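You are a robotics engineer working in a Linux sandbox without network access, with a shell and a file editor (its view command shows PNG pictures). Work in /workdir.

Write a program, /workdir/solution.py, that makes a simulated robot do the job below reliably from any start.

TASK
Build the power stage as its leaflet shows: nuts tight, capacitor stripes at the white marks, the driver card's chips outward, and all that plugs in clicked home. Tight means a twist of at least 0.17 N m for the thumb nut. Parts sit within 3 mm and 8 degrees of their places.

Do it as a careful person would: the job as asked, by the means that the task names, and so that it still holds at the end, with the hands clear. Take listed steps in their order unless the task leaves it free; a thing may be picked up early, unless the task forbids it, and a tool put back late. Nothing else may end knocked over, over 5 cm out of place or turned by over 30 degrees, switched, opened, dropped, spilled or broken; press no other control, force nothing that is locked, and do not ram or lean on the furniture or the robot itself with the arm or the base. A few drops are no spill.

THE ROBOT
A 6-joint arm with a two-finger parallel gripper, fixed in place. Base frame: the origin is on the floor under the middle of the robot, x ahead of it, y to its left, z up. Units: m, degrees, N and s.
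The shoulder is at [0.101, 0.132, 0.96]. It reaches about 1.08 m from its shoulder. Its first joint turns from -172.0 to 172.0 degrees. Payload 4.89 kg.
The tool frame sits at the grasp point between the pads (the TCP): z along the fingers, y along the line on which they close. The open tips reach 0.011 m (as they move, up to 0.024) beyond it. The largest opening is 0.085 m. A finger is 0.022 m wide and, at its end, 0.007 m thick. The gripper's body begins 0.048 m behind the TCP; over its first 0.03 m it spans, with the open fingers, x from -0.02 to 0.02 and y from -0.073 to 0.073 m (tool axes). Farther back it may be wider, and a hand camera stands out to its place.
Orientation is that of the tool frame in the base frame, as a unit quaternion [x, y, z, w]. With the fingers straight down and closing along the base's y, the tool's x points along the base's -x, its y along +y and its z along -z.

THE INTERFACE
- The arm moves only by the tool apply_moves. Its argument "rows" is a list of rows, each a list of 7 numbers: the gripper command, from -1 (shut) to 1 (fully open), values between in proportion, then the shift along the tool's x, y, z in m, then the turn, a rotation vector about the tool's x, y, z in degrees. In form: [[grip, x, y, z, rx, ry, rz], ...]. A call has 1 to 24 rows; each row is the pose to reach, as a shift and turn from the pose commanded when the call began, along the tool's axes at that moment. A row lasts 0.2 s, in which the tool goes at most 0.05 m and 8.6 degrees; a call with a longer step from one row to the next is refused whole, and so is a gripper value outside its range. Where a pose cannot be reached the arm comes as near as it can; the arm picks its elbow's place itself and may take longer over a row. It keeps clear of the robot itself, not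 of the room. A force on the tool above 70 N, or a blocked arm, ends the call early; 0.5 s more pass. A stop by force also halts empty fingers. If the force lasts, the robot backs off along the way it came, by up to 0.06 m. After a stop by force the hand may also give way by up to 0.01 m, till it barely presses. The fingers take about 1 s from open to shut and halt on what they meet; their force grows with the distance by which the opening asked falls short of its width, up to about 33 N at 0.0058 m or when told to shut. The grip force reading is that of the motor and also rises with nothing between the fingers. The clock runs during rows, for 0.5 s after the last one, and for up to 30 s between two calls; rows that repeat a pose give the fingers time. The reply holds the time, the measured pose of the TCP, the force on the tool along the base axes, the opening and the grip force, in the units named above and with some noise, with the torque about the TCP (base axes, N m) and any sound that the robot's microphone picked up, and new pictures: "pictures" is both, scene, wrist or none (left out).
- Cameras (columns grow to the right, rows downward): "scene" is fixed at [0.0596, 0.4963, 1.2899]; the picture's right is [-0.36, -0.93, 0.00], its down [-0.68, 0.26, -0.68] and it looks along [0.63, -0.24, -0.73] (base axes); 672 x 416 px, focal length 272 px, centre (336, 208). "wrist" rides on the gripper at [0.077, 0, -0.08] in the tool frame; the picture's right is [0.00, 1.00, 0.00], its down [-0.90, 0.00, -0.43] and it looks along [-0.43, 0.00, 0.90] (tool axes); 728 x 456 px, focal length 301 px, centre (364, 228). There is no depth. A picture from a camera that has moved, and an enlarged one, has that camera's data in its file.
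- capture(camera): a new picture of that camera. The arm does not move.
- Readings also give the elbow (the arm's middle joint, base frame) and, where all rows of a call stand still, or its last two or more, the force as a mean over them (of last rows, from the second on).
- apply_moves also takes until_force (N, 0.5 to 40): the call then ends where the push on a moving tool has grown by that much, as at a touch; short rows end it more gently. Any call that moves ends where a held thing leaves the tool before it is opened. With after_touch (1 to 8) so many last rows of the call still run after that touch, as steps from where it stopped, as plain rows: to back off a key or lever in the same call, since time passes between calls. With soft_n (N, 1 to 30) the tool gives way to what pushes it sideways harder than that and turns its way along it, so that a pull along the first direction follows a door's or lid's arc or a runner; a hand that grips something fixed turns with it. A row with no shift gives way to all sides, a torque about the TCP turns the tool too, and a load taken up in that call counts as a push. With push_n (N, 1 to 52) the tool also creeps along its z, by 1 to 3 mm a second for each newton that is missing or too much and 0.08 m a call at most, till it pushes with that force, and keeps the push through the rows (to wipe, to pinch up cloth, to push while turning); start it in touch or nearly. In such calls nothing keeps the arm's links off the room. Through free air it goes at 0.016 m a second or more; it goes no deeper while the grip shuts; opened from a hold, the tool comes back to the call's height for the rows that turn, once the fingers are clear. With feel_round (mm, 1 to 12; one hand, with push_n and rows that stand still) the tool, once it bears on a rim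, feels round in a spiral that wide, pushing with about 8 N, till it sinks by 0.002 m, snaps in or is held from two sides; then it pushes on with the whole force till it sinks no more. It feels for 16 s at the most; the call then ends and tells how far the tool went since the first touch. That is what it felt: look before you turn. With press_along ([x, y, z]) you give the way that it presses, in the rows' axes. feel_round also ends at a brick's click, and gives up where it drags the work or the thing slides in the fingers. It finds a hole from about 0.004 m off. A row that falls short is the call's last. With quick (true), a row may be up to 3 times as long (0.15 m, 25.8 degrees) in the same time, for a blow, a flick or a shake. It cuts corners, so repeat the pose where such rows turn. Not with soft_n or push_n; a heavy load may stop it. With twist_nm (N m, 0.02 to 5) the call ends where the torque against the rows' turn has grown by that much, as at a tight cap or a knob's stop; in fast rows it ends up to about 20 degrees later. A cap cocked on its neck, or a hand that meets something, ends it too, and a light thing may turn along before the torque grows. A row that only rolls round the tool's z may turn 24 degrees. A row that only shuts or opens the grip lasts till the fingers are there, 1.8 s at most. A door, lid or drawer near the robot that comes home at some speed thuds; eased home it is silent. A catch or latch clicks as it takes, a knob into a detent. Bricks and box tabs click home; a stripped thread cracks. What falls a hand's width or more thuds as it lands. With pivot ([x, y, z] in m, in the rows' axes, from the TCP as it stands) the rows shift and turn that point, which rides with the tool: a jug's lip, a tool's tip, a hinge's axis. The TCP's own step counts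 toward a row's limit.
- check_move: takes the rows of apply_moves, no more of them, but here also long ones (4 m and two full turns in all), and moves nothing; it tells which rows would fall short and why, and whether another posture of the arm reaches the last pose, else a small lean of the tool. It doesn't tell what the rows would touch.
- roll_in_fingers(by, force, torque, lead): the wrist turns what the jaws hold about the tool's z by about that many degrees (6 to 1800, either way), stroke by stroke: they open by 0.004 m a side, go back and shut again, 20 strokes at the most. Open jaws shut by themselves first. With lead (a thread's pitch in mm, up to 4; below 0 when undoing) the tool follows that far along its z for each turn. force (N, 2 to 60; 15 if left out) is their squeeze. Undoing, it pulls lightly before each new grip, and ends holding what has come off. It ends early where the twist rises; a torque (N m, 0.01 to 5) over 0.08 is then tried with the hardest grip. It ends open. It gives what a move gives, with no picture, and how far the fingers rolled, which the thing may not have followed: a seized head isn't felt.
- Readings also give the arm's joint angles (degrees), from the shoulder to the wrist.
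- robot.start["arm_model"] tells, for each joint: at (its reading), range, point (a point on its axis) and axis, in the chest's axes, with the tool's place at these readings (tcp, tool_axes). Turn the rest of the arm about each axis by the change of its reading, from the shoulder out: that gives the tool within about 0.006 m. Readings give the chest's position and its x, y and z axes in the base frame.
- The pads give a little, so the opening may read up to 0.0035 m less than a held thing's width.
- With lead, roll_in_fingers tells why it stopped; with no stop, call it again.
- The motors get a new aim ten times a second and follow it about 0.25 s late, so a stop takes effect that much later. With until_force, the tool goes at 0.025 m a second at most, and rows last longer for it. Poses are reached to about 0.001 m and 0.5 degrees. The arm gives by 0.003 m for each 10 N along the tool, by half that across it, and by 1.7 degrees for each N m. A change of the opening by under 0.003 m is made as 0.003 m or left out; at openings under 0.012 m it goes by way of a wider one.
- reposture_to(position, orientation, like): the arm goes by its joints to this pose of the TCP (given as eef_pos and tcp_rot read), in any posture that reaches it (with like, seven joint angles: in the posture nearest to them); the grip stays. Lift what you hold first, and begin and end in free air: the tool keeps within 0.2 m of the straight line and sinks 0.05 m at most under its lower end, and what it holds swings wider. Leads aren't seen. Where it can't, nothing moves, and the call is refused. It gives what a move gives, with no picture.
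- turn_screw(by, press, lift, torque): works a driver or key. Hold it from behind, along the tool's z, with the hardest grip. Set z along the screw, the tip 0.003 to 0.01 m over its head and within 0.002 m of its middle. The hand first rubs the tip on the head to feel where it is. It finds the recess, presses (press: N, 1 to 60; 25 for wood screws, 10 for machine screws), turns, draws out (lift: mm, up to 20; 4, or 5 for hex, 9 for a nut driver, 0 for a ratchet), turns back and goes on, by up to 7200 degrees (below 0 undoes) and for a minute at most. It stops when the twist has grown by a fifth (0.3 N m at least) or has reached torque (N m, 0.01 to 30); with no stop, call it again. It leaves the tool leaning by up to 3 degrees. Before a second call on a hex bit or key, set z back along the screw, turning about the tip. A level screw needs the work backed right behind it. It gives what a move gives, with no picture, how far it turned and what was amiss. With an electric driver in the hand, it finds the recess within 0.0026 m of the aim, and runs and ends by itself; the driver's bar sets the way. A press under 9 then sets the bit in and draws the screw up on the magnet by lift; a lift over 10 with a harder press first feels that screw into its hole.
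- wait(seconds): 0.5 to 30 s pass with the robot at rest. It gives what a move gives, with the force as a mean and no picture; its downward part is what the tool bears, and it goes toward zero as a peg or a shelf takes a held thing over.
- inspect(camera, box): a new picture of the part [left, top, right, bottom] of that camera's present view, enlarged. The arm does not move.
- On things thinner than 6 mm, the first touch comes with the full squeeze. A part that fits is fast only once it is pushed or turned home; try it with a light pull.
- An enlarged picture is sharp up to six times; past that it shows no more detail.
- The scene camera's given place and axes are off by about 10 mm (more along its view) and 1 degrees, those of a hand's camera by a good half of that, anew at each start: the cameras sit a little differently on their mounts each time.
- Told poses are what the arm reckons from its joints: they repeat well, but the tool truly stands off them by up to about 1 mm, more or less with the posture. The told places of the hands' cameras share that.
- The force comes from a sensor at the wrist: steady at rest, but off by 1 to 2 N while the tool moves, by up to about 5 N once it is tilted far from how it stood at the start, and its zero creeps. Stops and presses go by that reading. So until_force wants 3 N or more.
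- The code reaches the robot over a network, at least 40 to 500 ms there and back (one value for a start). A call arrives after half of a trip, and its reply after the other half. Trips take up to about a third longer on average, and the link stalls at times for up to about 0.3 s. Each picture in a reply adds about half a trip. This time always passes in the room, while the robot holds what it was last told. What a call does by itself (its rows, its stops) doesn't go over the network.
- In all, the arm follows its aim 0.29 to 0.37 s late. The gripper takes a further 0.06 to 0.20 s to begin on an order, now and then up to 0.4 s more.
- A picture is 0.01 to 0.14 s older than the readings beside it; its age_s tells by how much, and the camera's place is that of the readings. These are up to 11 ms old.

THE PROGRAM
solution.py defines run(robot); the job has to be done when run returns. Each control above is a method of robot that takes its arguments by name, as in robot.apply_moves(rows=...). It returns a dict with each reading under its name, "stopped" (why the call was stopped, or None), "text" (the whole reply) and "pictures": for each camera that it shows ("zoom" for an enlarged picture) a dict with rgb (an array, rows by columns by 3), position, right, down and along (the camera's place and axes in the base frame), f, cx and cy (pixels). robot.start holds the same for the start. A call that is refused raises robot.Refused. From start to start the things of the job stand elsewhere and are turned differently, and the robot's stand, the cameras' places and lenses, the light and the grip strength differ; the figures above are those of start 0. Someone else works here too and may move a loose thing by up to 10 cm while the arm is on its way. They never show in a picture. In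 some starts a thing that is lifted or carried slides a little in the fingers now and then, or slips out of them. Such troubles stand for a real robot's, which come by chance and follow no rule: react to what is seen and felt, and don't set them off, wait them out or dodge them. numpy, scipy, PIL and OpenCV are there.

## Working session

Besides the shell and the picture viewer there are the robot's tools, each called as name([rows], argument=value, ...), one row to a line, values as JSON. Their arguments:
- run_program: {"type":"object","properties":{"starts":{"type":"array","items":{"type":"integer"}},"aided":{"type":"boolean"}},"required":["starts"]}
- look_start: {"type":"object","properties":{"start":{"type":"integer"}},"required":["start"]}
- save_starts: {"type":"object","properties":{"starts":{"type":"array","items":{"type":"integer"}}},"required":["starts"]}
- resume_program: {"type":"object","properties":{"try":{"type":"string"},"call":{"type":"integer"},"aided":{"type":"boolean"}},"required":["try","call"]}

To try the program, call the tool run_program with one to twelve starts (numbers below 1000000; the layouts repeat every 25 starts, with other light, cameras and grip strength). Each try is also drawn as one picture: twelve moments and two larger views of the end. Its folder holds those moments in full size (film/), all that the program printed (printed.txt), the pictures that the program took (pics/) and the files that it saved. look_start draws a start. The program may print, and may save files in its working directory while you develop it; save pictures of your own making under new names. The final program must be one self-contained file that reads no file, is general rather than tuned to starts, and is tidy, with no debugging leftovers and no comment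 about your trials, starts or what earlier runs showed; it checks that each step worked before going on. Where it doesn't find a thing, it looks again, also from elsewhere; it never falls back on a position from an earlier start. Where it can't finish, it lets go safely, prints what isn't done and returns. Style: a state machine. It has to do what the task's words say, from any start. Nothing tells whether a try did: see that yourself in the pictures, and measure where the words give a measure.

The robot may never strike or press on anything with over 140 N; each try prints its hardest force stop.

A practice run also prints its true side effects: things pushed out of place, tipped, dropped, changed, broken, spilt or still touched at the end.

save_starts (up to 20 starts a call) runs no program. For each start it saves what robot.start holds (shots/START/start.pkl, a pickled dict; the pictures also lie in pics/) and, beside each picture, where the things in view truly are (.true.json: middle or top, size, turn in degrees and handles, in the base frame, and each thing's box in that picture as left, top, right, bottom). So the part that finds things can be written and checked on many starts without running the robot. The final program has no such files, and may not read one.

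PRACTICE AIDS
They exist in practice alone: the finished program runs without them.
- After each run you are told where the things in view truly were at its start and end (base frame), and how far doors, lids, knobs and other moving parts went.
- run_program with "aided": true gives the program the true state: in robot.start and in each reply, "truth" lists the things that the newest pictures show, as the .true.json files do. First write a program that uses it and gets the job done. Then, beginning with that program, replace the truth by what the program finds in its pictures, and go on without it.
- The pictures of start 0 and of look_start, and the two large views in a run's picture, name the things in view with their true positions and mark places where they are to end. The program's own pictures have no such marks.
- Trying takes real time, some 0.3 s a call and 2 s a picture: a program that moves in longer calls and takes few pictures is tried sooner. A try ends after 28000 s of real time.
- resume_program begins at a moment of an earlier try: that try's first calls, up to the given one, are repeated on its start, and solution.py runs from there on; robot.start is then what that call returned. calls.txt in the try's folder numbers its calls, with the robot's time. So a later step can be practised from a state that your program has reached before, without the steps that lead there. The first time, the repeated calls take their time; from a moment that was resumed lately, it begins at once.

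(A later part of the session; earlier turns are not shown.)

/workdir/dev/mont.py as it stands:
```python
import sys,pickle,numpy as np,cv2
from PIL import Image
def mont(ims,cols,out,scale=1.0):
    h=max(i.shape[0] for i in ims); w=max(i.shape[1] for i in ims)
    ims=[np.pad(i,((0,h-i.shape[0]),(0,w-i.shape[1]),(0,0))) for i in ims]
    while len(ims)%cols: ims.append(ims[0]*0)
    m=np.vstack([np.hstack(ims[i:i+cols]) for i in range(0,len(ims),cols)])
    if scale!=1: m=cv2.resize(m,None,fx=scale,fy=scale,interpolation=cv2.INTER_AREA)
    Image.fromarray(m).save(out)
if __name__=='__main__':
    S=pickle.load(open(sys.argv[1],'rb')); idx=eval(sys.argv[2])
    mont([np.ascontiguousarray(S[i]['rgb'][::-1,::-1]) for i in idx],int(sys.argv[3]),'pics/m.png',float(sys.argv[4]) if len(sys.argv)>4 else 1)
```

run_program(starts=[0,2,3,4,5,7,8,9,13,15,16,17], aided=true)

```text
start 0: the program ran to its end; ended at 114 s after 66 calls; force stops 0; side effects: none; picture: runs/008_start0/film.png
truly, at the start (base frame, m): pink insulator plate middle [0.507, 0.762, 0.759], turned -45.0 degrees; white switching module middle [0.404, 0.652, 0.769], turned -41.0 degrees; pink insulator plate middle [0.454, 0.815, 0.759], turned -45.0 degrees; white switching module middle [0.295, 0.697, 0.769], turned -146.0 degrees; small square fan middle [0.348, 0.786, 0.78], turned -37.0 degrees; thumb nut middle [0.411, 0.526, 0.76], turned -86.0 degrees; thumb nut middle [0.479, 0.521, 0.77], turned -45.0 degrees; thumb nut middle [0.514, 0.486, 0.77], turned -45.0 degrees; thumb nut middle [0.569, 0.464, 0.76], turned -121.0 degrees; red bus bar middle [0.663, 0.373, 0.766], turned -45.0 degrees; blue bus bar middle [0.631, 0.341, 0.766], turned -45.0 degrees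; striped capacitor middle [0.769, 0.286, 0.768], turned -153.0 degrees; striped capacitor middle [0.765, 0.176, 0.767], turned -60.0 degrees; striped capacitor middle [0.933, 0.233, 0.768], turned 131.0 degrees; main transformer middle [0.909, 0.114, 0.762], turned -132.0 degrees; orange start relay middle [0.882, 0.179, 0.761], turned 39.0 degrees
truly, at the end (base frame, m): pink insulator plate middle [0.507, 0.762, 0.759], turned -45.0 degrees; white switching module middle [0.404, 0.652, 0.769], turned -41.0 degrees; pink insulator plate middle [0.454, 0.815, 0.759], turned -45.0 degrees; white switching module middle [0.295, 0.697, 0.769], turned -146.0 degrees; small square fan middle [0.348, 0.786, 0.78], turned -37.0 degrees; thumb nut middle [0.411, 0.526, 0.76], turned -86.0 degrees; thumb nut middle [0.479, 0.521, 0.77], turned -45.0 degrees; thumb nut middle [0.514, 0.486, 0.77], turned -45.0 degrees; thumb nut middle [0.569, 0.464, 0.76], turned -121.0 degrees; red bus bar middle [0.663, 0.373, 0.766], turned -45.0 degrees; blue bus bar middle [0.631, 0.341, 0.766], turned -45.0 degrees; striped capacitor middle [0.769, 0.286, 0.768], turned -153.0 degrees; striped capacitor middle [0.765, 0.176, 0.767], turned -60.0 degrees; striped capacitor middle [0.933, 0.233, 0.768], turned 131.0 degrees; main transformer middle [0.909, 0.114, 0.762], turned -132.0 degrees; orange start relay middle [0.882, 0.179, 0.761], turned 39.0 degrees

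start 2: the program ran to its end; ended at 122 s after 66 calls; force stops 0; side effects: none; picture: runs/008_start2/film.png
truly, at the start (base frame, m): pink insulator plate middle [0.436, 0.691, 0.759], turned -45.0 degrees; white switching module middle [0.344, 0.557, 0.769], turned -58.0 degrees; pink insulator plate middle [0.383, 0.744, 0.759], turned -45.0 degrees; white switching module middle [0.246, 0.626, 0.769], turned 27.0 degrees; small square fan middle [0.253, 0.724, 0.78], turned 180.0 degrees; thumb nut middle [0.343, 0.435, 0.755], turned -110.0 degrees; thumb nut middle [0.408, 0.45, 0.77], turned -45.0 degrees; thumb nut middle [0.443, 0.415, 0.77], turned -45.0 degrees; thumb nut middle [0.557, 0.343, 0.762], turned -80.0 degrees; red bus bar middle [0.634, 0.25, 0.762], turned -48.0 degrees; blue bus bar middle [0.56, 0.27, 0.766], turned -45.0 degrees; striped capacitor middle [0.631, 0.175, 0.768], turned -159.0 degrees; striped capacitor middle [0.773, 0.134, 0.768], turned 123.0 degrees; striped capacitor middle [0.877, 0.079, 0.758], turned -51.0 degrees; main transformer middle [0.727, 0.24, 0.772], turned -50.0 degrees; orange start relay middle [0.73, 0.095, 0.761], turned -132.0 degrees
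truly, at the end (base frame, m): pink insulator plate middle [0.436, 0.691, 0.759], turned -45.0 degrees; white switching module middle [0.344, 0.557, 0.769], turned -58.0 degrees; pink insulator plate middle [0.383, 0.744, 0.759], turned -45.0 degrees; white switching module middle [0.246, 0.626, 0.769], turned 27.0 degrees; small square fan middle [0.253, 0.724, 0.78], turned 180.0 degrees; thumb nut middle [0.343, 0.435, 0.755], turned -110.0 degrees; thumb nut middle [0.408, 0.45, 0.77], turned -45.0 degrees; thumb nut middle [0.443, 0.415, 0.77], turned -45.0 degrees; thumb nut middle [0.557, 0.343, 0.762], turned -80.0 degrees; red bus bar middle [0.634, 0.25, 0.762], turned -48.0 degrees; blue bus bar middle [0.56, 0.27, 0.766], turned -45.0 degrees; striped capacitor middle [0.631, 0.175, 0.768], turned -159.0 degrees; striped capacitor middle [0.773, 0.134, 0.768], turned 123.0 degrees; striped capacitor middle [0.877, 0.079, 0.758], turned -51.0 degrees; main transformer middle [0.727, 0.24, 0.772], turned -50.0 degrees; orange start relay middle [0.73, 0.095, 0.761], turned -132.0 degrees

start 3: the program ran to its end; ended at 105 s after 66 calls; force stops 0; side effects: none; picture: runs/008_start3/film.png
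truly, at the start (base frame, m): pink insulator plate middle [0.471, 0.797, 0.759], turned -45.0 degrees; white switching module middle [0.369, 0.687, 0.769], turned -41.0 degrees; pink insulator plate middle [0.418, 0.85, 0.759], turned -45.0 degrees; white switching module middle [0.269, 0.725, 0.769], turned -2.0 degrees; small square fan middle [0.295, 0.841, 0.78], turned -133.0 degrees; thumb nut middle [0.407, 0.6, 0.76], turned -94.0 degrees; thumb nut middle [0.443, 0.557, 0.77], turned -45.0 degrees; thumb nut middle [0.479, 0.521, 0.77], turned -45.0 degrees; thumb nut middle [0.515, 0.446, 0.76], turned -28.0 degrees; red bus bar middle [0.627, 0.408, 0.766], turned -45.0 degrees; blue bus bar middle [0.595, 0.376, 0.766], turned -45.0 degrees; striped capacitor middle [0.687, 0.294, 0.768], turned -16.0 degrees; striped capacitor middle [0.827, 0.212, 0.768], turned 86.0 degrees; striped capacitor middle [0.898, 0.265, 0.768], turned 124.0 degrees; main transformer middle [0.799, 0.409, 0.772], turned 139.0 degrees; orange start relay middle [0.957, 0.27, 0.756], turned 126.0 degrees
truly, at the end (base frame, m): pink insulator plate middle [0.471, 0.797, 0.759], turned -45.0 degrees; white switching module middle [0.369, 0.687, 0.769], turned -41.0 degrees; pink insulator plate middle [0.418, 0.85, 0.759], turned -45.0 degrees; white switching module middle [0.269, 0.725, 0.769], turned -2.0 degrees; small square fan middle [0.295, 0.841, 0.78], turned -133.0 degrees; thumb nut middle [0.407, 0.6, 0.76], turned -94.0 degrees; thumb nut middle [0.443, 0.557, 0.77], turned -45.0 degrees; thumb nut middle [0.479, 0.521, 0.77], turned -45.0 degrees; thumb nut middle [0.515, 0.446, 0.76], turned -28.0 degrees; red bus bar middle [0.627, 0.408, 0.766], turned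 -45.0 degrees; blue bus bar middle [0.595, 0.376, 0.766], turned -45.0 degrees; striped capacitor middle [0.687, 0.294, 0.768], turned -16.0 degrees; striped capacitor middle [0.827, 0.212, 0.768], turned 86.0 degrees; striped capacitor middle [0.898, 0.265, 0.768], turned 124.0 degrees; main transformer middle [0.799, 0.409, 0.772], turned 139.0 degrees; orange start relay middle [0.957, 0.27, 0.756], turned 126.0 degrees

start 4: the program ran to its end; ended at 107 s after 66 calls; force stops 0; side effects: none; picture: runs/008_start4/film.png
truly, at the start (base frame, m): pink insulator plate middle [0.401, 0.726, 0.759], turned -45.0 degrees; white switching module middle [0.298, 0.617, 0.769], turned -41.0 degrees; pink insulator plate middle [0.348, 0.779, 0.759], turned -45.0 degrees; white switching module middle [0.249, 0.666, 0.769], turned -51.0 degrees; small square fan middle [0.159, 0.771, 0.752], turned -13.0 degrees; thumb nut middle [0.378, 0.634, 0.76], turned 89.0 degrees; thumb nut middle [0.373, 0.486, 0.77], turned -45.0 degrees; thumb nut middle [0.425, 0.457, 0.76], turned -144.0 degrees; thumb nut middle [0.408, 0.396, 0.759], turned -151.0 degrees; red bus bar middle [0.556, 0.337, 0.766], turned -45.0 degrees; blue bus bar middle [0.525, 0.305, 0.766], turned -45.0 degrees; striped capacitor middle [0.684, 0.289, 0.768], turned -89.0 degrees; striped capacitor middle [0.684, 0.181, 0.775], turned -10.0 degrees; striped capacitor middle [0.752, 0.126, 0.768], turned -125.0 degrees; main transformer middle [0.793, 0.078, 0.767], turned 168.0 degrees; orange start relay middle [0.828, 0.217, 0.761], turned 169.0 degrees
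truly, at the end (base frame, m): pink insulator plate middle [0.401, 0.726, 0.759], turned -45.0 degrees; white switching module middle [0.298, 0.617, 0.769], turned -41.0 degrees; pink insulator plate middle [0.348, 0.779, 0.759], turned -45.0 degrees; white switching module middle [0.249, 0.666, 0.769], turned -51.0 degrees; small square fan middle [0.159, 0.771, 0.752], turned -13.0 degrees; thumb nut middle [0.378, 0.634, 0.76], turned 89.0 degrees; thumb nut middle [0.373, 0.486, 0.77], turned -45.0 degrees; thumb nut middle [0.425, 0.457, 0.76], turned -144.0 degrees; thumb nut middle [0.408, 0.396, 0.759], turned -151.0 degrees; red bus bar middle [0.556, 0.337, 0.766], turned -45.0 degrees; blue bus bar middle [0.525, 0.305, 0.766], turned -45.0 degrees; striped capacitor middle [0.684, 0.289, 0.768], turned -89.0 degrees; striped capacitor middle [0.684, 0.181, 0.775], turned -10.0 degrees; striped capacitor middle [0.752, 0.126, 0.768], turned -125.0 degrees; main transformer middle [0.793, 0.078, 0.767], turned 168.0 degrees; orange start relay middle [0.828, 0.217, 0.761], turned 169.0 degrees

start 5: the program ran to its end; ended at 106 s after 66 calls; force stops 0; side effects: none; picture: runs/008_start5/film.png
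truly, at the start (base frame, m): pink insulator plate middle [0.472, 0.655, 0.759], turned -45.0 degrees; white switching module middle [0.362, 0.511, 0.769], turned -91.0 degrees; pink insulator plate middle [0.419, 0.709, 0.759], turned -45.0 degrees; white switching module middle [0.343, 0.626, 0.769], turned -60.0 degrees; small square fan middle [0.243, 0.675, 0.77], turned -47.0 degrees; thumb nut middle [0.408, 0.45, 0.77], turned -45.0 degrees; thumb nut middle [0.476, 0.436, 0.76], turned 120.0 degrees; thumb nut middle [0.505, 0.397, 0.76], turned 134.0 degrees; thumb nut middle [0.544, 0.329, 0.76], turned -112.0 degrees; red bus bar middle [0.627, 0.267, 0.766], turned -45.0 degrees; blue bus bar middle [0.578, 0.22, 0.759], turned 119.0 degrees; striped capacitor middle [0.743, 0.207, 0.767], turned 161.0 degrees; striped capacitor middle [0.803, 0.172, 0.767], turned 127.0 degrees; striped capacitor middle [0.926, 0.162, 0.767], turned 76.0 degrees; main transformer middle [0.841, 0.002, 0.762], turned -144.0 degrees; orange start relay middle [0.844, 0.078, 0.761], turned 140.0 degrees
truly, at the end (base frame, m): pink insulator plate middle [0.472, 0.655, 0.759], turned -45.0 degrees; white switching module middle [0.362, 0.511, 0.769], turned -91.0 degrees; pink insulator plate middle [0.419, 0.709, 0.759], turned -45.0 degrees; white switching module middle [0.343, 0.626, 0.769], turned -60.0 degrees; small square fan middle [0.243, 0.675, 0.77], turned -47.0 degrees; thumb nut middle [0.408, 0.45, 0.77], turned -45.0 degrees; thumb nut middle [0.476, 0.436, 0.76], turned 120.0 degrees; thumb nut middle [0.505, 0.397, 0.76], turned 134.0 degrees; thumb nut middle [0.544, 0.329, 0.76], turned -112.0 degrees; red bus bar middle [0.627, 0.267, 0.766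], turned -45.0 degrees; blue bus bar middle [0.578, 0.22, 0.759], turned 119.0 degrees; striped capacitor middle [0.743, 0.207, 0.767], turned 161.0 degrees; striped capacitor middle [0.803, 0.172, 0.767], turned 127.0 degrees; striped capacitor middle [0.926, 0.162, 0.767], turned 76.0 degrees; main transformer middle [0.841, 0.002, 0.762], turned -144.0 degrees; orange start relay middle [0.844, 0.078, 0.761], turned 140.0 degrees

start 7: the program ran to its end; ended at 136 s after 66 calls; force stops 0; side effects: none; picture: runs/008_start7/film.png
truly, at the start (base frame, m): pink insulator plate middle [0.33, 0.797, 0.759], turned -45.0 degrees; white switching module middle [0.203, 0.665, 0.769], turned -24.0 degrees; pink insulator plate middle [0.277, 0.85, 0.759], turned -45.0 degrees; white switching module middle [0.092, 0.751, 0.769], turned 113.0 degrees; small square fan middle [0.165, 0.842, 0.78], turned -149.0 degrees; thumb nut middle [0.23, 0.569, 0.759], turned -175.0 degrees; thumb nut middle [0.302, 0.556, 0.77], turned -45.0 degrees; thumb nut middle [0.344, 0.534, 0.76], turned -70.0 degrees; thumb nut middle [0.325, 0.481, 0.76], turned 49.0 degrees; red bus bar middle [0.486, 0.408, 0.766], turned -45.0 degrees; blue bus bar middle [0.454, 0.376, 0.766], turned -45.0 degrees; striped capacitor middle [0.569, 0.329, 0.768], turned -156.0 degrees; striped capacitor middle [0.617, 0.294, 0.768], turned 141.0 degrees; striped capacitor middle [0.702, 0.224, 0.768], turned 10.0 degrees; main transformer middle [0.536, 0.222, 0.768], turned 57.0 degrees; orange start relay middle [0.769, 0.474, 0.761], turned -24.0 degrees
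truly, at the end (base frame, m): pink insulator plate middle [0.33, 0.797, 0.759], turned -45.0 degrees; white switching module middle [0.203, 0.665, 0.769], turned -24.0 degrees; pink insulator plate middle [0.277, 0.85, 0.759], turned -45.0 degrees; white switching module middle [0.092, 0.751, 0.769], turned 113.0 degrees; small square fan middle [0.165, 0.842, 0.78], turned -149.0 degrees; thumb nut middle [0.23, 0.569, 0.759], turned -175.0 degrees; thumb nut middle [0.302, 0.556, 0.77], turned -45.0 degrees; thumb nut middle [0.344, 0.534, 0.76], turned -70.0 degrees; thumb nut middle [0.325, 0.481, 0.76], turned 49.0 degrees; red bus bar middle [0.486, 0.408, 0.766], turned -45.0 degrees; blue bus bar middle [0.454, 0.376, 0.766], turned -45.0 degrees; striped capacitor middle [0.569, 0.329, 0.768], turned -156.0 degrees; striped capacitor middle [0.617, 0.294, 0.768], turned 141.0 degrees; striped capacitor middle [0.702, 0.224, 0.768], turned 10.0 degrees; main transformer middle [0.536, 0.222, 0.768], turned 57.0 degrees; orange start relay middle [0.769, 0.474, 0.761], turned -24.0 degrees

start 8: the program ran to its end; ended at 112 s after 66 calls; force stops 0; side effects: none; picture: runs/008_start8/film.png
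truly, at the start (base frame, m): pink insulator plate middle [0.472, 0.797, 0.759], turned -45.0 degrees; white switching module middle [0.369, 0.687, 0.769], turned -41.0 degrees; pink insulator plate middle [0.419, 0.85, 0.759], turned -45.0 degrees; white switching module middle [0.32, 0.737, 0.769], turned -51.0 degrees; small square fan middle [0.298, 0.812, 0.78], turned -99.0 degrees; thumb nut middle [0.374, 0.591, 0.76], turned -106.0 degrees; thumb nut middle [0.456, 0.582, 0.76], turned -169.0 degrees; thumb nut middle [0.479, 0.521, 0.77], turned -45.0 degrees; thumb nut middle [0.527, 0.455, 0.76], turned -124.0 degrees; red bus bar middle [0.627, 0.408, 0.766], turned -45.0 degrees; blue bus bar middle [0.595, 0.376, 0.766], turned -45.0 degrees; striped capacitor middle [0.826, 0.457, 0.768], turned 77.0 degrees; striped capacitor middle [0.88, 0.362, 0.768], turned -12.0 degrees; striped capacitor middle [0.925, 0.319, 0.768], turned 180.0 degrees; main transformer middle [0.839, 0.121, 0.762], turned -18.0 degrees; orange start relay middle [0.898, 0.207, 0.756], turned 63.0 degrees
truly, at the end (base frame, m): pink insulator plate middle [0.472, 0.797, 0.759], turned -45.0 degrees; white switching module middle [0.369, 0.687, 0.769], turned -41.0 degrees; pink insulator plate middle [0.419, 0.85, 0.759], turned -45.0 degrees; white switching module middle [0.32, 0.737, 0.769], turned -51.0 degrees; small square fan middle [0.298, 0.812, 0.78], turned -99.0 degrees; thumb nut middle [0.374, 0.591, 0.76], turned -106.0 degrees; thumb nut middle [0.456, 0.582, 0.76], turned -169.0 degrees; thumb nut middle [0.479, 0.521, 0.77], turned -45.0 degrees; thumb nut middle [0.527, 0.455, 0.76], turned -124.0 degrees; red bus bar middle [0.627, 0.408, 0.766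], turned -45.0 degrees; blue bus bar middle [0.595, 0.376, 0.766], turned -45.0 degrees; striped capacitor middle [0.826, 0.457, 0.768], turned 77.0 degrees; striped capacitor middle [0.88, 0.362, 0.768], turned -12.0 degrees; striped capacitor middle [0.925, 0.319, 0.768], turned 180.0 degrees; main transformer middle [0.839, 0.121, 0.762], turned -18.0 degrees; orange start relay middle [0.898, 0.207, 0.756], turned 63.0 degrees

start 9: the program ran to its end; ended at 138 s after 66 calls; force stops 0; side effects: none; picture: runs/008_start9/film.png
truly, at the start (base frame, m): pink insulator plate middle [0.868, -0.189, 0.759], turned -135.0 degrees; white switching module middle [0.758, -0.086, 0.769], turned -131.0 degrees; pink insulator plate middle [0.921, -0.136, 0.759], turned -135.0 degrees; white switching module middle [0.808, -0.037, 0.769], turned -141.0 degrees; small square fan middle [0.892, -0.03, 0.78], turned -127.0 degrees; thumb nut middle [0.663, -0.099, 0.76], turned 102.0 degrees; thumb nut middle [0.631, -0.128, 0.76], turned 13.0 degrees; thumb nut middle [0.573, -0.176, 0.76], turned -40.0 degrees; thumb nut middle [0.556, -0.231, 0.77], turned -135.0 degrees; red bus bar middle [0.479, -0.344, 0.766], turned -135.0 degrees; blue bus bar middle [0.46, -0.282, 0.757], turned 62.0 degrees; striped capacitor middle [0.363, -0.394, 0.768], turned 3.0 degrees; striped capacitor middle [0.372, -0.467, 0.768], turned -49.0 degrees; striped capacitor middle [0.306, -0.479, 0.768], turned -12.0 degrees; main transformer middle [0.488, -0.53, 0.772], turned 49.0 degrees; orange start relay middle [0.504, -0.714, 0.751], turned 57.0 degrees
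truly, at the end (base frame, m): pink insulator plate middle [0.868, -0.189, 0.759], turned -135.0 degrees; pink insulator plate middle [0.921, -0.136, 0.759], turned -135.0 degrees; white switching module middle [0.808, -0.037, 0.769], turned -141.0 degrees; small square fan middle [0.892, -0.03, 0.78], turned -127.0 degrees; red bus bar middle [0.479, -0.344, 0.766], turned -135.0 degrees; blue bus bar middle [0.46, -0.282, 0.757], turned 62.0 degrees; striped capacitor middle [0.363, -0.394, 0.768], turned 3.0 degrees; striped capacitor middle [0.372, -0.467, 0.768], turned -49.0 degrees; striped capacitor middle [0.306, -0.479, 0.768], turned -12.0 degrees; main transformer middle [0.488, -0.53, 0.772], turned 49.0 degrees; orange start relay middle [0.504, -0.714, 0.751], turned 57.0 degrees; green driver card middle [0.473, -0.614, 0.776], turned -135.0 degrees; lens cloth middle [0.529, -0.834, 0.757], its own corners [[0.591, -0.755, 0.741], [0.585, -0.842, 0.741], [0.416, -0.86, 0.741], [0.445, -0.871, 0.769]], 20% lying open; power stage leaflet middle [0.822, -0.593, 0.873], turned -129.0 degrees; long kitting board middle [0.624, -0.327, 0.751], turned -135.0 degrees; power chassis middle [0.648, -0.351, 0.793], turned -135.0 degrees

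start 13: the program ran to its end; ended at 127 s after 66 calls; force stops 0; side effects: none; picture: runs/008_start13/film.png
truly, at the start (base frame, m): pink insulator plate middle [0.436, 0.832, 0.759], turned -45.0 degrees; white switching module middle [0.332, 0.697, 0.769], turned -68.0 degrees; pink insulator plate middle [0.383, 0.885, 0.759], turned -45.0 degrees; white switching module middle [0.202, 0.807, 0.769], turned 162.0 degrees; small square fan middle [0.247, 0.925, 0.752], turned 173.0 degrees; thumb nut middle [0.329, 0.598, 0.756], turned -158.0 degrees; thumb nut middle [0.405, 0.64, 0.76], turned -118.0 degrees; thumb nut middle [0.443, 0.556, 0.77], turned -45.0 degrees; thumb nut middle [0.506, 0.543, 0.76], turned 129.0 degrees; red bus bar middle [0.592, 0.443, 0.766], turned -45.0 degrees; blue bus bar middle [0.56, 0.412, 0.766], turned -45.0 degrees; striped capacitor middle [0.684, 0.345, 0.768], turned 95.0 degrees; striped capacitor middle [0.769, 0.331, 0.768], turned -135.0 degrees; striped capacitor middle [0.864, 0.374, 0.768], turned 149.0 degrees; main transformer middle [0.783, 0.431, 0.772], turned -158.0 degrees; orange start relay middle [0.855, 0.233, 0.756], turned 176.0 degrees
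truly, at the end (base frame, m): pink insulator plate middle [0.436, 0.832, 0.759], turned -45.0 degrees; white switching module middle [0.332, 0.697, 0.769], turned -68.0 degrees; pink insulator plate middle [0.383, 0.885, 0.759], turned -45.0 degrees; white switching module middle [0.202, 0.807, 0.769], turned 162.0 degrees; small square fan middle [0.247, 0.925, 0.752], turned 173.0 degrees; thumb nut middle [0.329, 0.598, 0.756], turned -158.0 degrees; thumb nut middle [0.405, 0.64, 0.76], turned -118.0 degrees; thumb nut middle [0.443, 0.556, 0.77], turned -45.0 degrees; thumb nut middle [0.506, 0.543, 0.76], turned 129.0 degrees; red bus bar middle [0.592, 0.443, 0.766], turned -45.0 degrees; blue bus bar middle [0.56, 0.412, 0.766], turned -45.0 degrees; striped capacitor middle [0.684, 0.345, 0.768], turned 95.0 degrees; striped capacitor middle [0.769, 0.331, 0.768], turned -135.0 degrees; striped capacitor middle [0.864, 0.374, 0.768], turned 149.0 degrees; main transformer middle [0.783, 0.431, 0.772], turned -158.0 degrees; orange start relay middle [0.855, 0.233, 0.756], turned 176.0 degrees

start 15: the program ran to its end; ended at 122 s after 66 calls; force stops 0; side effects: none; picture: runs/008_start15/film.png
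truly, at the start (base frame, m): pink insulator plate middle [0.507, 0.691, 0.759], turned -45.0 degrees; white switching module middle [0.382, 0.52, 0.769], turned 20.0 degrees; pink insulator plate middle [0.454, 0.744, 0.759], turned -45.0 degrees; white switching module middle [0.355, 0.631, 0.769], turned -51.0 degrees; small square fan middle [0.348, 0.716, 0.78], turned -37.0 degrees; thumb nut middle [0.444, 0.559, 0.76], turned 174.0 degrees; thumb nut middle [0.479, 0.451, 0.77], turned -45.0 degrees; thumb nut middle [0.514, 0.415, 0.77], turned -45.0 degrees; thumb nut middle [0.553, 0.395, 0.76], turned 61.0 degrees; red bus bar middle [0.662, 0.302, 0.766], turned -45.0 degrees; blue bus bar middle [0.631, 0.27, 0.766], turned -45.0 degrees; striped capacitor middle [0.682, 0.135, 0.758], turned -125.0 degrees; striped capacitor middle [0.835, 0.208, 0.768], turned 138.0 degrees; striped capacitor middle [0.919, 0.236, 0.768], turned -40.0 degrees; main transformer middle [0.773, 0.057, 0.766], turned -47.0 degrees; orange start relay middle [1.01, 0.272, 0.761], turned -35.0 degrees
truly, at the end (base frame, m): pink insulator plate middle [0.507, 0.691, 0.759], turned -45.0 degrees; white switching module middle [0.382, 0.52, 0.769], turned 20.0 degrees; pink insulator plate middle [0.454, 0.744, 0.759], turned -45.0 degrees; white switching module middle [0.355, 0.631, 0.769], turned -51.0 degrees; small square fan middle [0.348, 0.716, 0.78], turned -37.0 degrees; thumb nut middle [0.444, 0.559, 0.76], turned 174.0 degrees; thumb nut middle [0.479, 0.451, 0.77], turned -45.0 degrees; thumb nut middle [0.514, 0.415, 0.77], turned -45.0 degrees; thumb nut middle [0.553, 0.395, 0.76], turned 61.0 degrees; red bus bar middle [0.662, 0.302, 0.766],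 turned -45.0 degrees; blue bus bar middle [0.631, 0.27, 0.766], turned -45.0 degrees; striped capacitor middle [0.682, 0.135, 0.758], turned -125.0 degrees; striped capacitor middle [0.835, 0.208, 0.768], turned 138.0 degrees; striped capacitor middle [0.919, 0.236, 0.768], turned -40.0 degrees; main transformer middle [0.773, 0.057, 0.766], turned -47.0 degrees; orange start relay middle [1.01, 0.272, 0.761], turned -35.0 degrees

start 16: the program ran to its end; ended at 117 s after 66 calls; force stops 0; side effects: none; picture: runs/008_start16/film.png
truly, at the start (base frame, m): pink insulator plate middle [0.542, 0.656, 0.759], turned -45.0 degrees; white switching module middle [0.462, 0.549, 0.769], turned -31.0 degrees; pink insulator plate middle [0.489, 0.709, 0.759], turned -45.0 degrees; white switching module middle [0.367, 0.55, 0.769], turned -58.0 degrees; small square fan middle [0.309, 0.597, 0.78], turned 158.0 degrees; thumb nut middle [0.434, 0.462, 0.76], turned -28.0 degrees; thumb nut middle [0.547, 0.442, 0.76], turned 33.0 degrees; thumb nut middle [0.549, 0.38, 0.77], turned -45.0 degrees; thumb nut middle [0.54, 0.325, 0.757], turned -93.0 degrees; red bus bar middle [0.645, 0.297, 0.76], turned -48.0 degrees; blue bus bar middle [0.666, 0.235, 0.766], turned -45.0 degrees; striped capacitor middle [0.786, 0.19, 0.768], turned 72.0 degrees; striped capacitor middle [0.934, 0.154, 0.768], turned -162.0 degrees; striped capacitor middle [0.865, 0.009, 0.767], turned 42.0 degrees; main transformer middle [0.86, 0.217, 0.778], turned -33.0 degrees; orange start relay middle [0.874, 0.069, 0.761], turned -112.0 degrees
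truly, at the end (base frame, m): pink insulator plate middle [0.542, 0.656, 0.759], turned -45.0 degrees; white switching module middle [0.462, 0.549, 0.769], turned -31.0 degrees; pink insulator plate middle [0.489, 0.709, 0.759], turned -45.0 degrees; white switching module middle [0.367, 0.55, 0.769], turned -58.0 degrees; small square fan middle [0.309, 0.597, 0.78], turned 158.0 degrees; thumb nut middle [0.434, 0.462, 0.76], turned -28.0 degrees; thumb nut middle [0.547, 0.442, 0.76], turned 33.0 degrees; thumb nut middle [0.549, 0.38, 0.77], turned -45.0 degrees; thumb nut middle [0.54, 0.325, 0.757], turned -93.0 degrees; red bus bar middle [0.645, 0.297, 0.76], turned -48.0 degrees; blue bus bar middle [0.666, 0.235, 0.766], turned -45.0 degrees; striped capacitor middle [0.786, 0.19, 0.768], turned 72.0 degrees; striped capacitor middle [0.934, 0.154, 0.768], turned -162.0 degrees; striped capacitor middle [0.865, 0.009, 0.767], turned 42.0 degrees; main transformer middle [0.86, 0.217, 0.778], turned -33.0 degrees; orange start relay middle [0.874, 0.069, 0.761], turned -112.0 degrees

start 17: the program ran to its end; ended at 113 s after 66 calls; force stops 0; side effects: none; picture: runs/008_start17/film.png
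truly, at the start (base frame, m): pink insulator plate middle [0.577, 0.691, 0.759], turned -45.0 degrees; white switching module middle [0.491, 0.56, 0.769], turned -49.0 degrees; pink insulator plate middle [0.524, 0.744, 0.759], turned -45.0 degrees; white switching module middle [0.425, 0.631, 0.769], turned -51.0 degrees; small square fan middle [0.418, 0.716, 0.78], turned -37.0 degrees; thumb nut middle [0.438, 0.504, 0.76], turned -87.0 degrees; thumb nut middle [0.495, 0.431, 0.756], turned -158.0 degrees; thumb nut middle [0.56, 0.416, 0.76], turned 98.0 degrees; thumb nut middle [0.653, 0.373, 0.76], turned -31.0 degrees; red bus bar middle [0.733, 0.302, 0.766], turned -45.0 degrees; blue bus bar middle [0.677, 0.269, 0.757], turned -21.0 degrees; striped capacitor middle [0.783, 0.181, 0.768], turned 120.0 degrees; striped capacitor middle [0.889, 0.141, 0.768], turned -77.0 degrees; striped capacitor middle [1.085, 0.058, 0.758], turned -1.0 degrees; main transformer middle [0.898, 0.27, 0.772], turned -60.0 degrees; orange start relay middle [1.064, 0.163, 0.756], turned 58.0 degrees
truly, at the end (base frame, m): pink insulator plate middle [0.577, 0.691, 0.759], turned -45.0 degrees; white switching module middle [0.491, 0.56, 0.769], turned -49.0 degrees; pink insulator plate middle [0.524, 0.744, 0.759], turned -45.0 degrees; white switching module middle [0.425, 0.631, 0.769], turned -51.0 degrees; small square fan middle [0.418, 0.716, 0.78], turned -37.0 degrees; thumb nut middle [0.438, 0.504, 0.76], turned -87.0 degrees; thumb nut middle [0.495, 0.431, 0.756], turned -158.0 degrees; thumb nut middle [0.56, 0.416, 0.76], turned 98.0 degrees; thumb nut middle [0.653, 0.373, 0.76], turned -31.0 degrees; red bus bar middle [0.733, 0.302, 0.766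], turned -45.0 degrees; blue bus bar middle [0.677, 0.269, 0.757], turned -21.0 degrees; striped capacitor middle [0.783, 0.181, 0.768], turned 120.0 degrees; striped capacitor middle [0.889, 0.141, 0.768], turned -77.0 degrees; striped capacitor middle [1.085, 0.058, 0.758], turned -1.0 degrees; main transformer middle [0.898, 0.27, 0.772], turned -60.0 degrees; orange start relay middle [1.064, 0.163, 0.756], turned 58.0 degrees
```

```bash
cd /workdir; ls runs; python3 - <<'EOF'
import glob,pickle,sys,numpy as np
sys.path.insert(0,'dev')
from mont import mont
ims=[]
for d in sorted(glob.glob('runs/*'))[-12:][::2]:
    S=pickle.load(open(d+'/shots.pkl','rb'))
    ims+=[np.ascontiguousarray(s['rgb'][::-1,::-1]) for s in S if s['tag']=='survey']
mont(ims,4,'pics/m.png',.62)
EOF
```

```text
002_start1
003_start0
004_start0
005_start1
006_start6
007_start12
008_start0
008_start13
008_start15
008_start16
008_start17
008_start2
008_start3
008_start4
008_start5
008_start7
008_start8
008_start9
```

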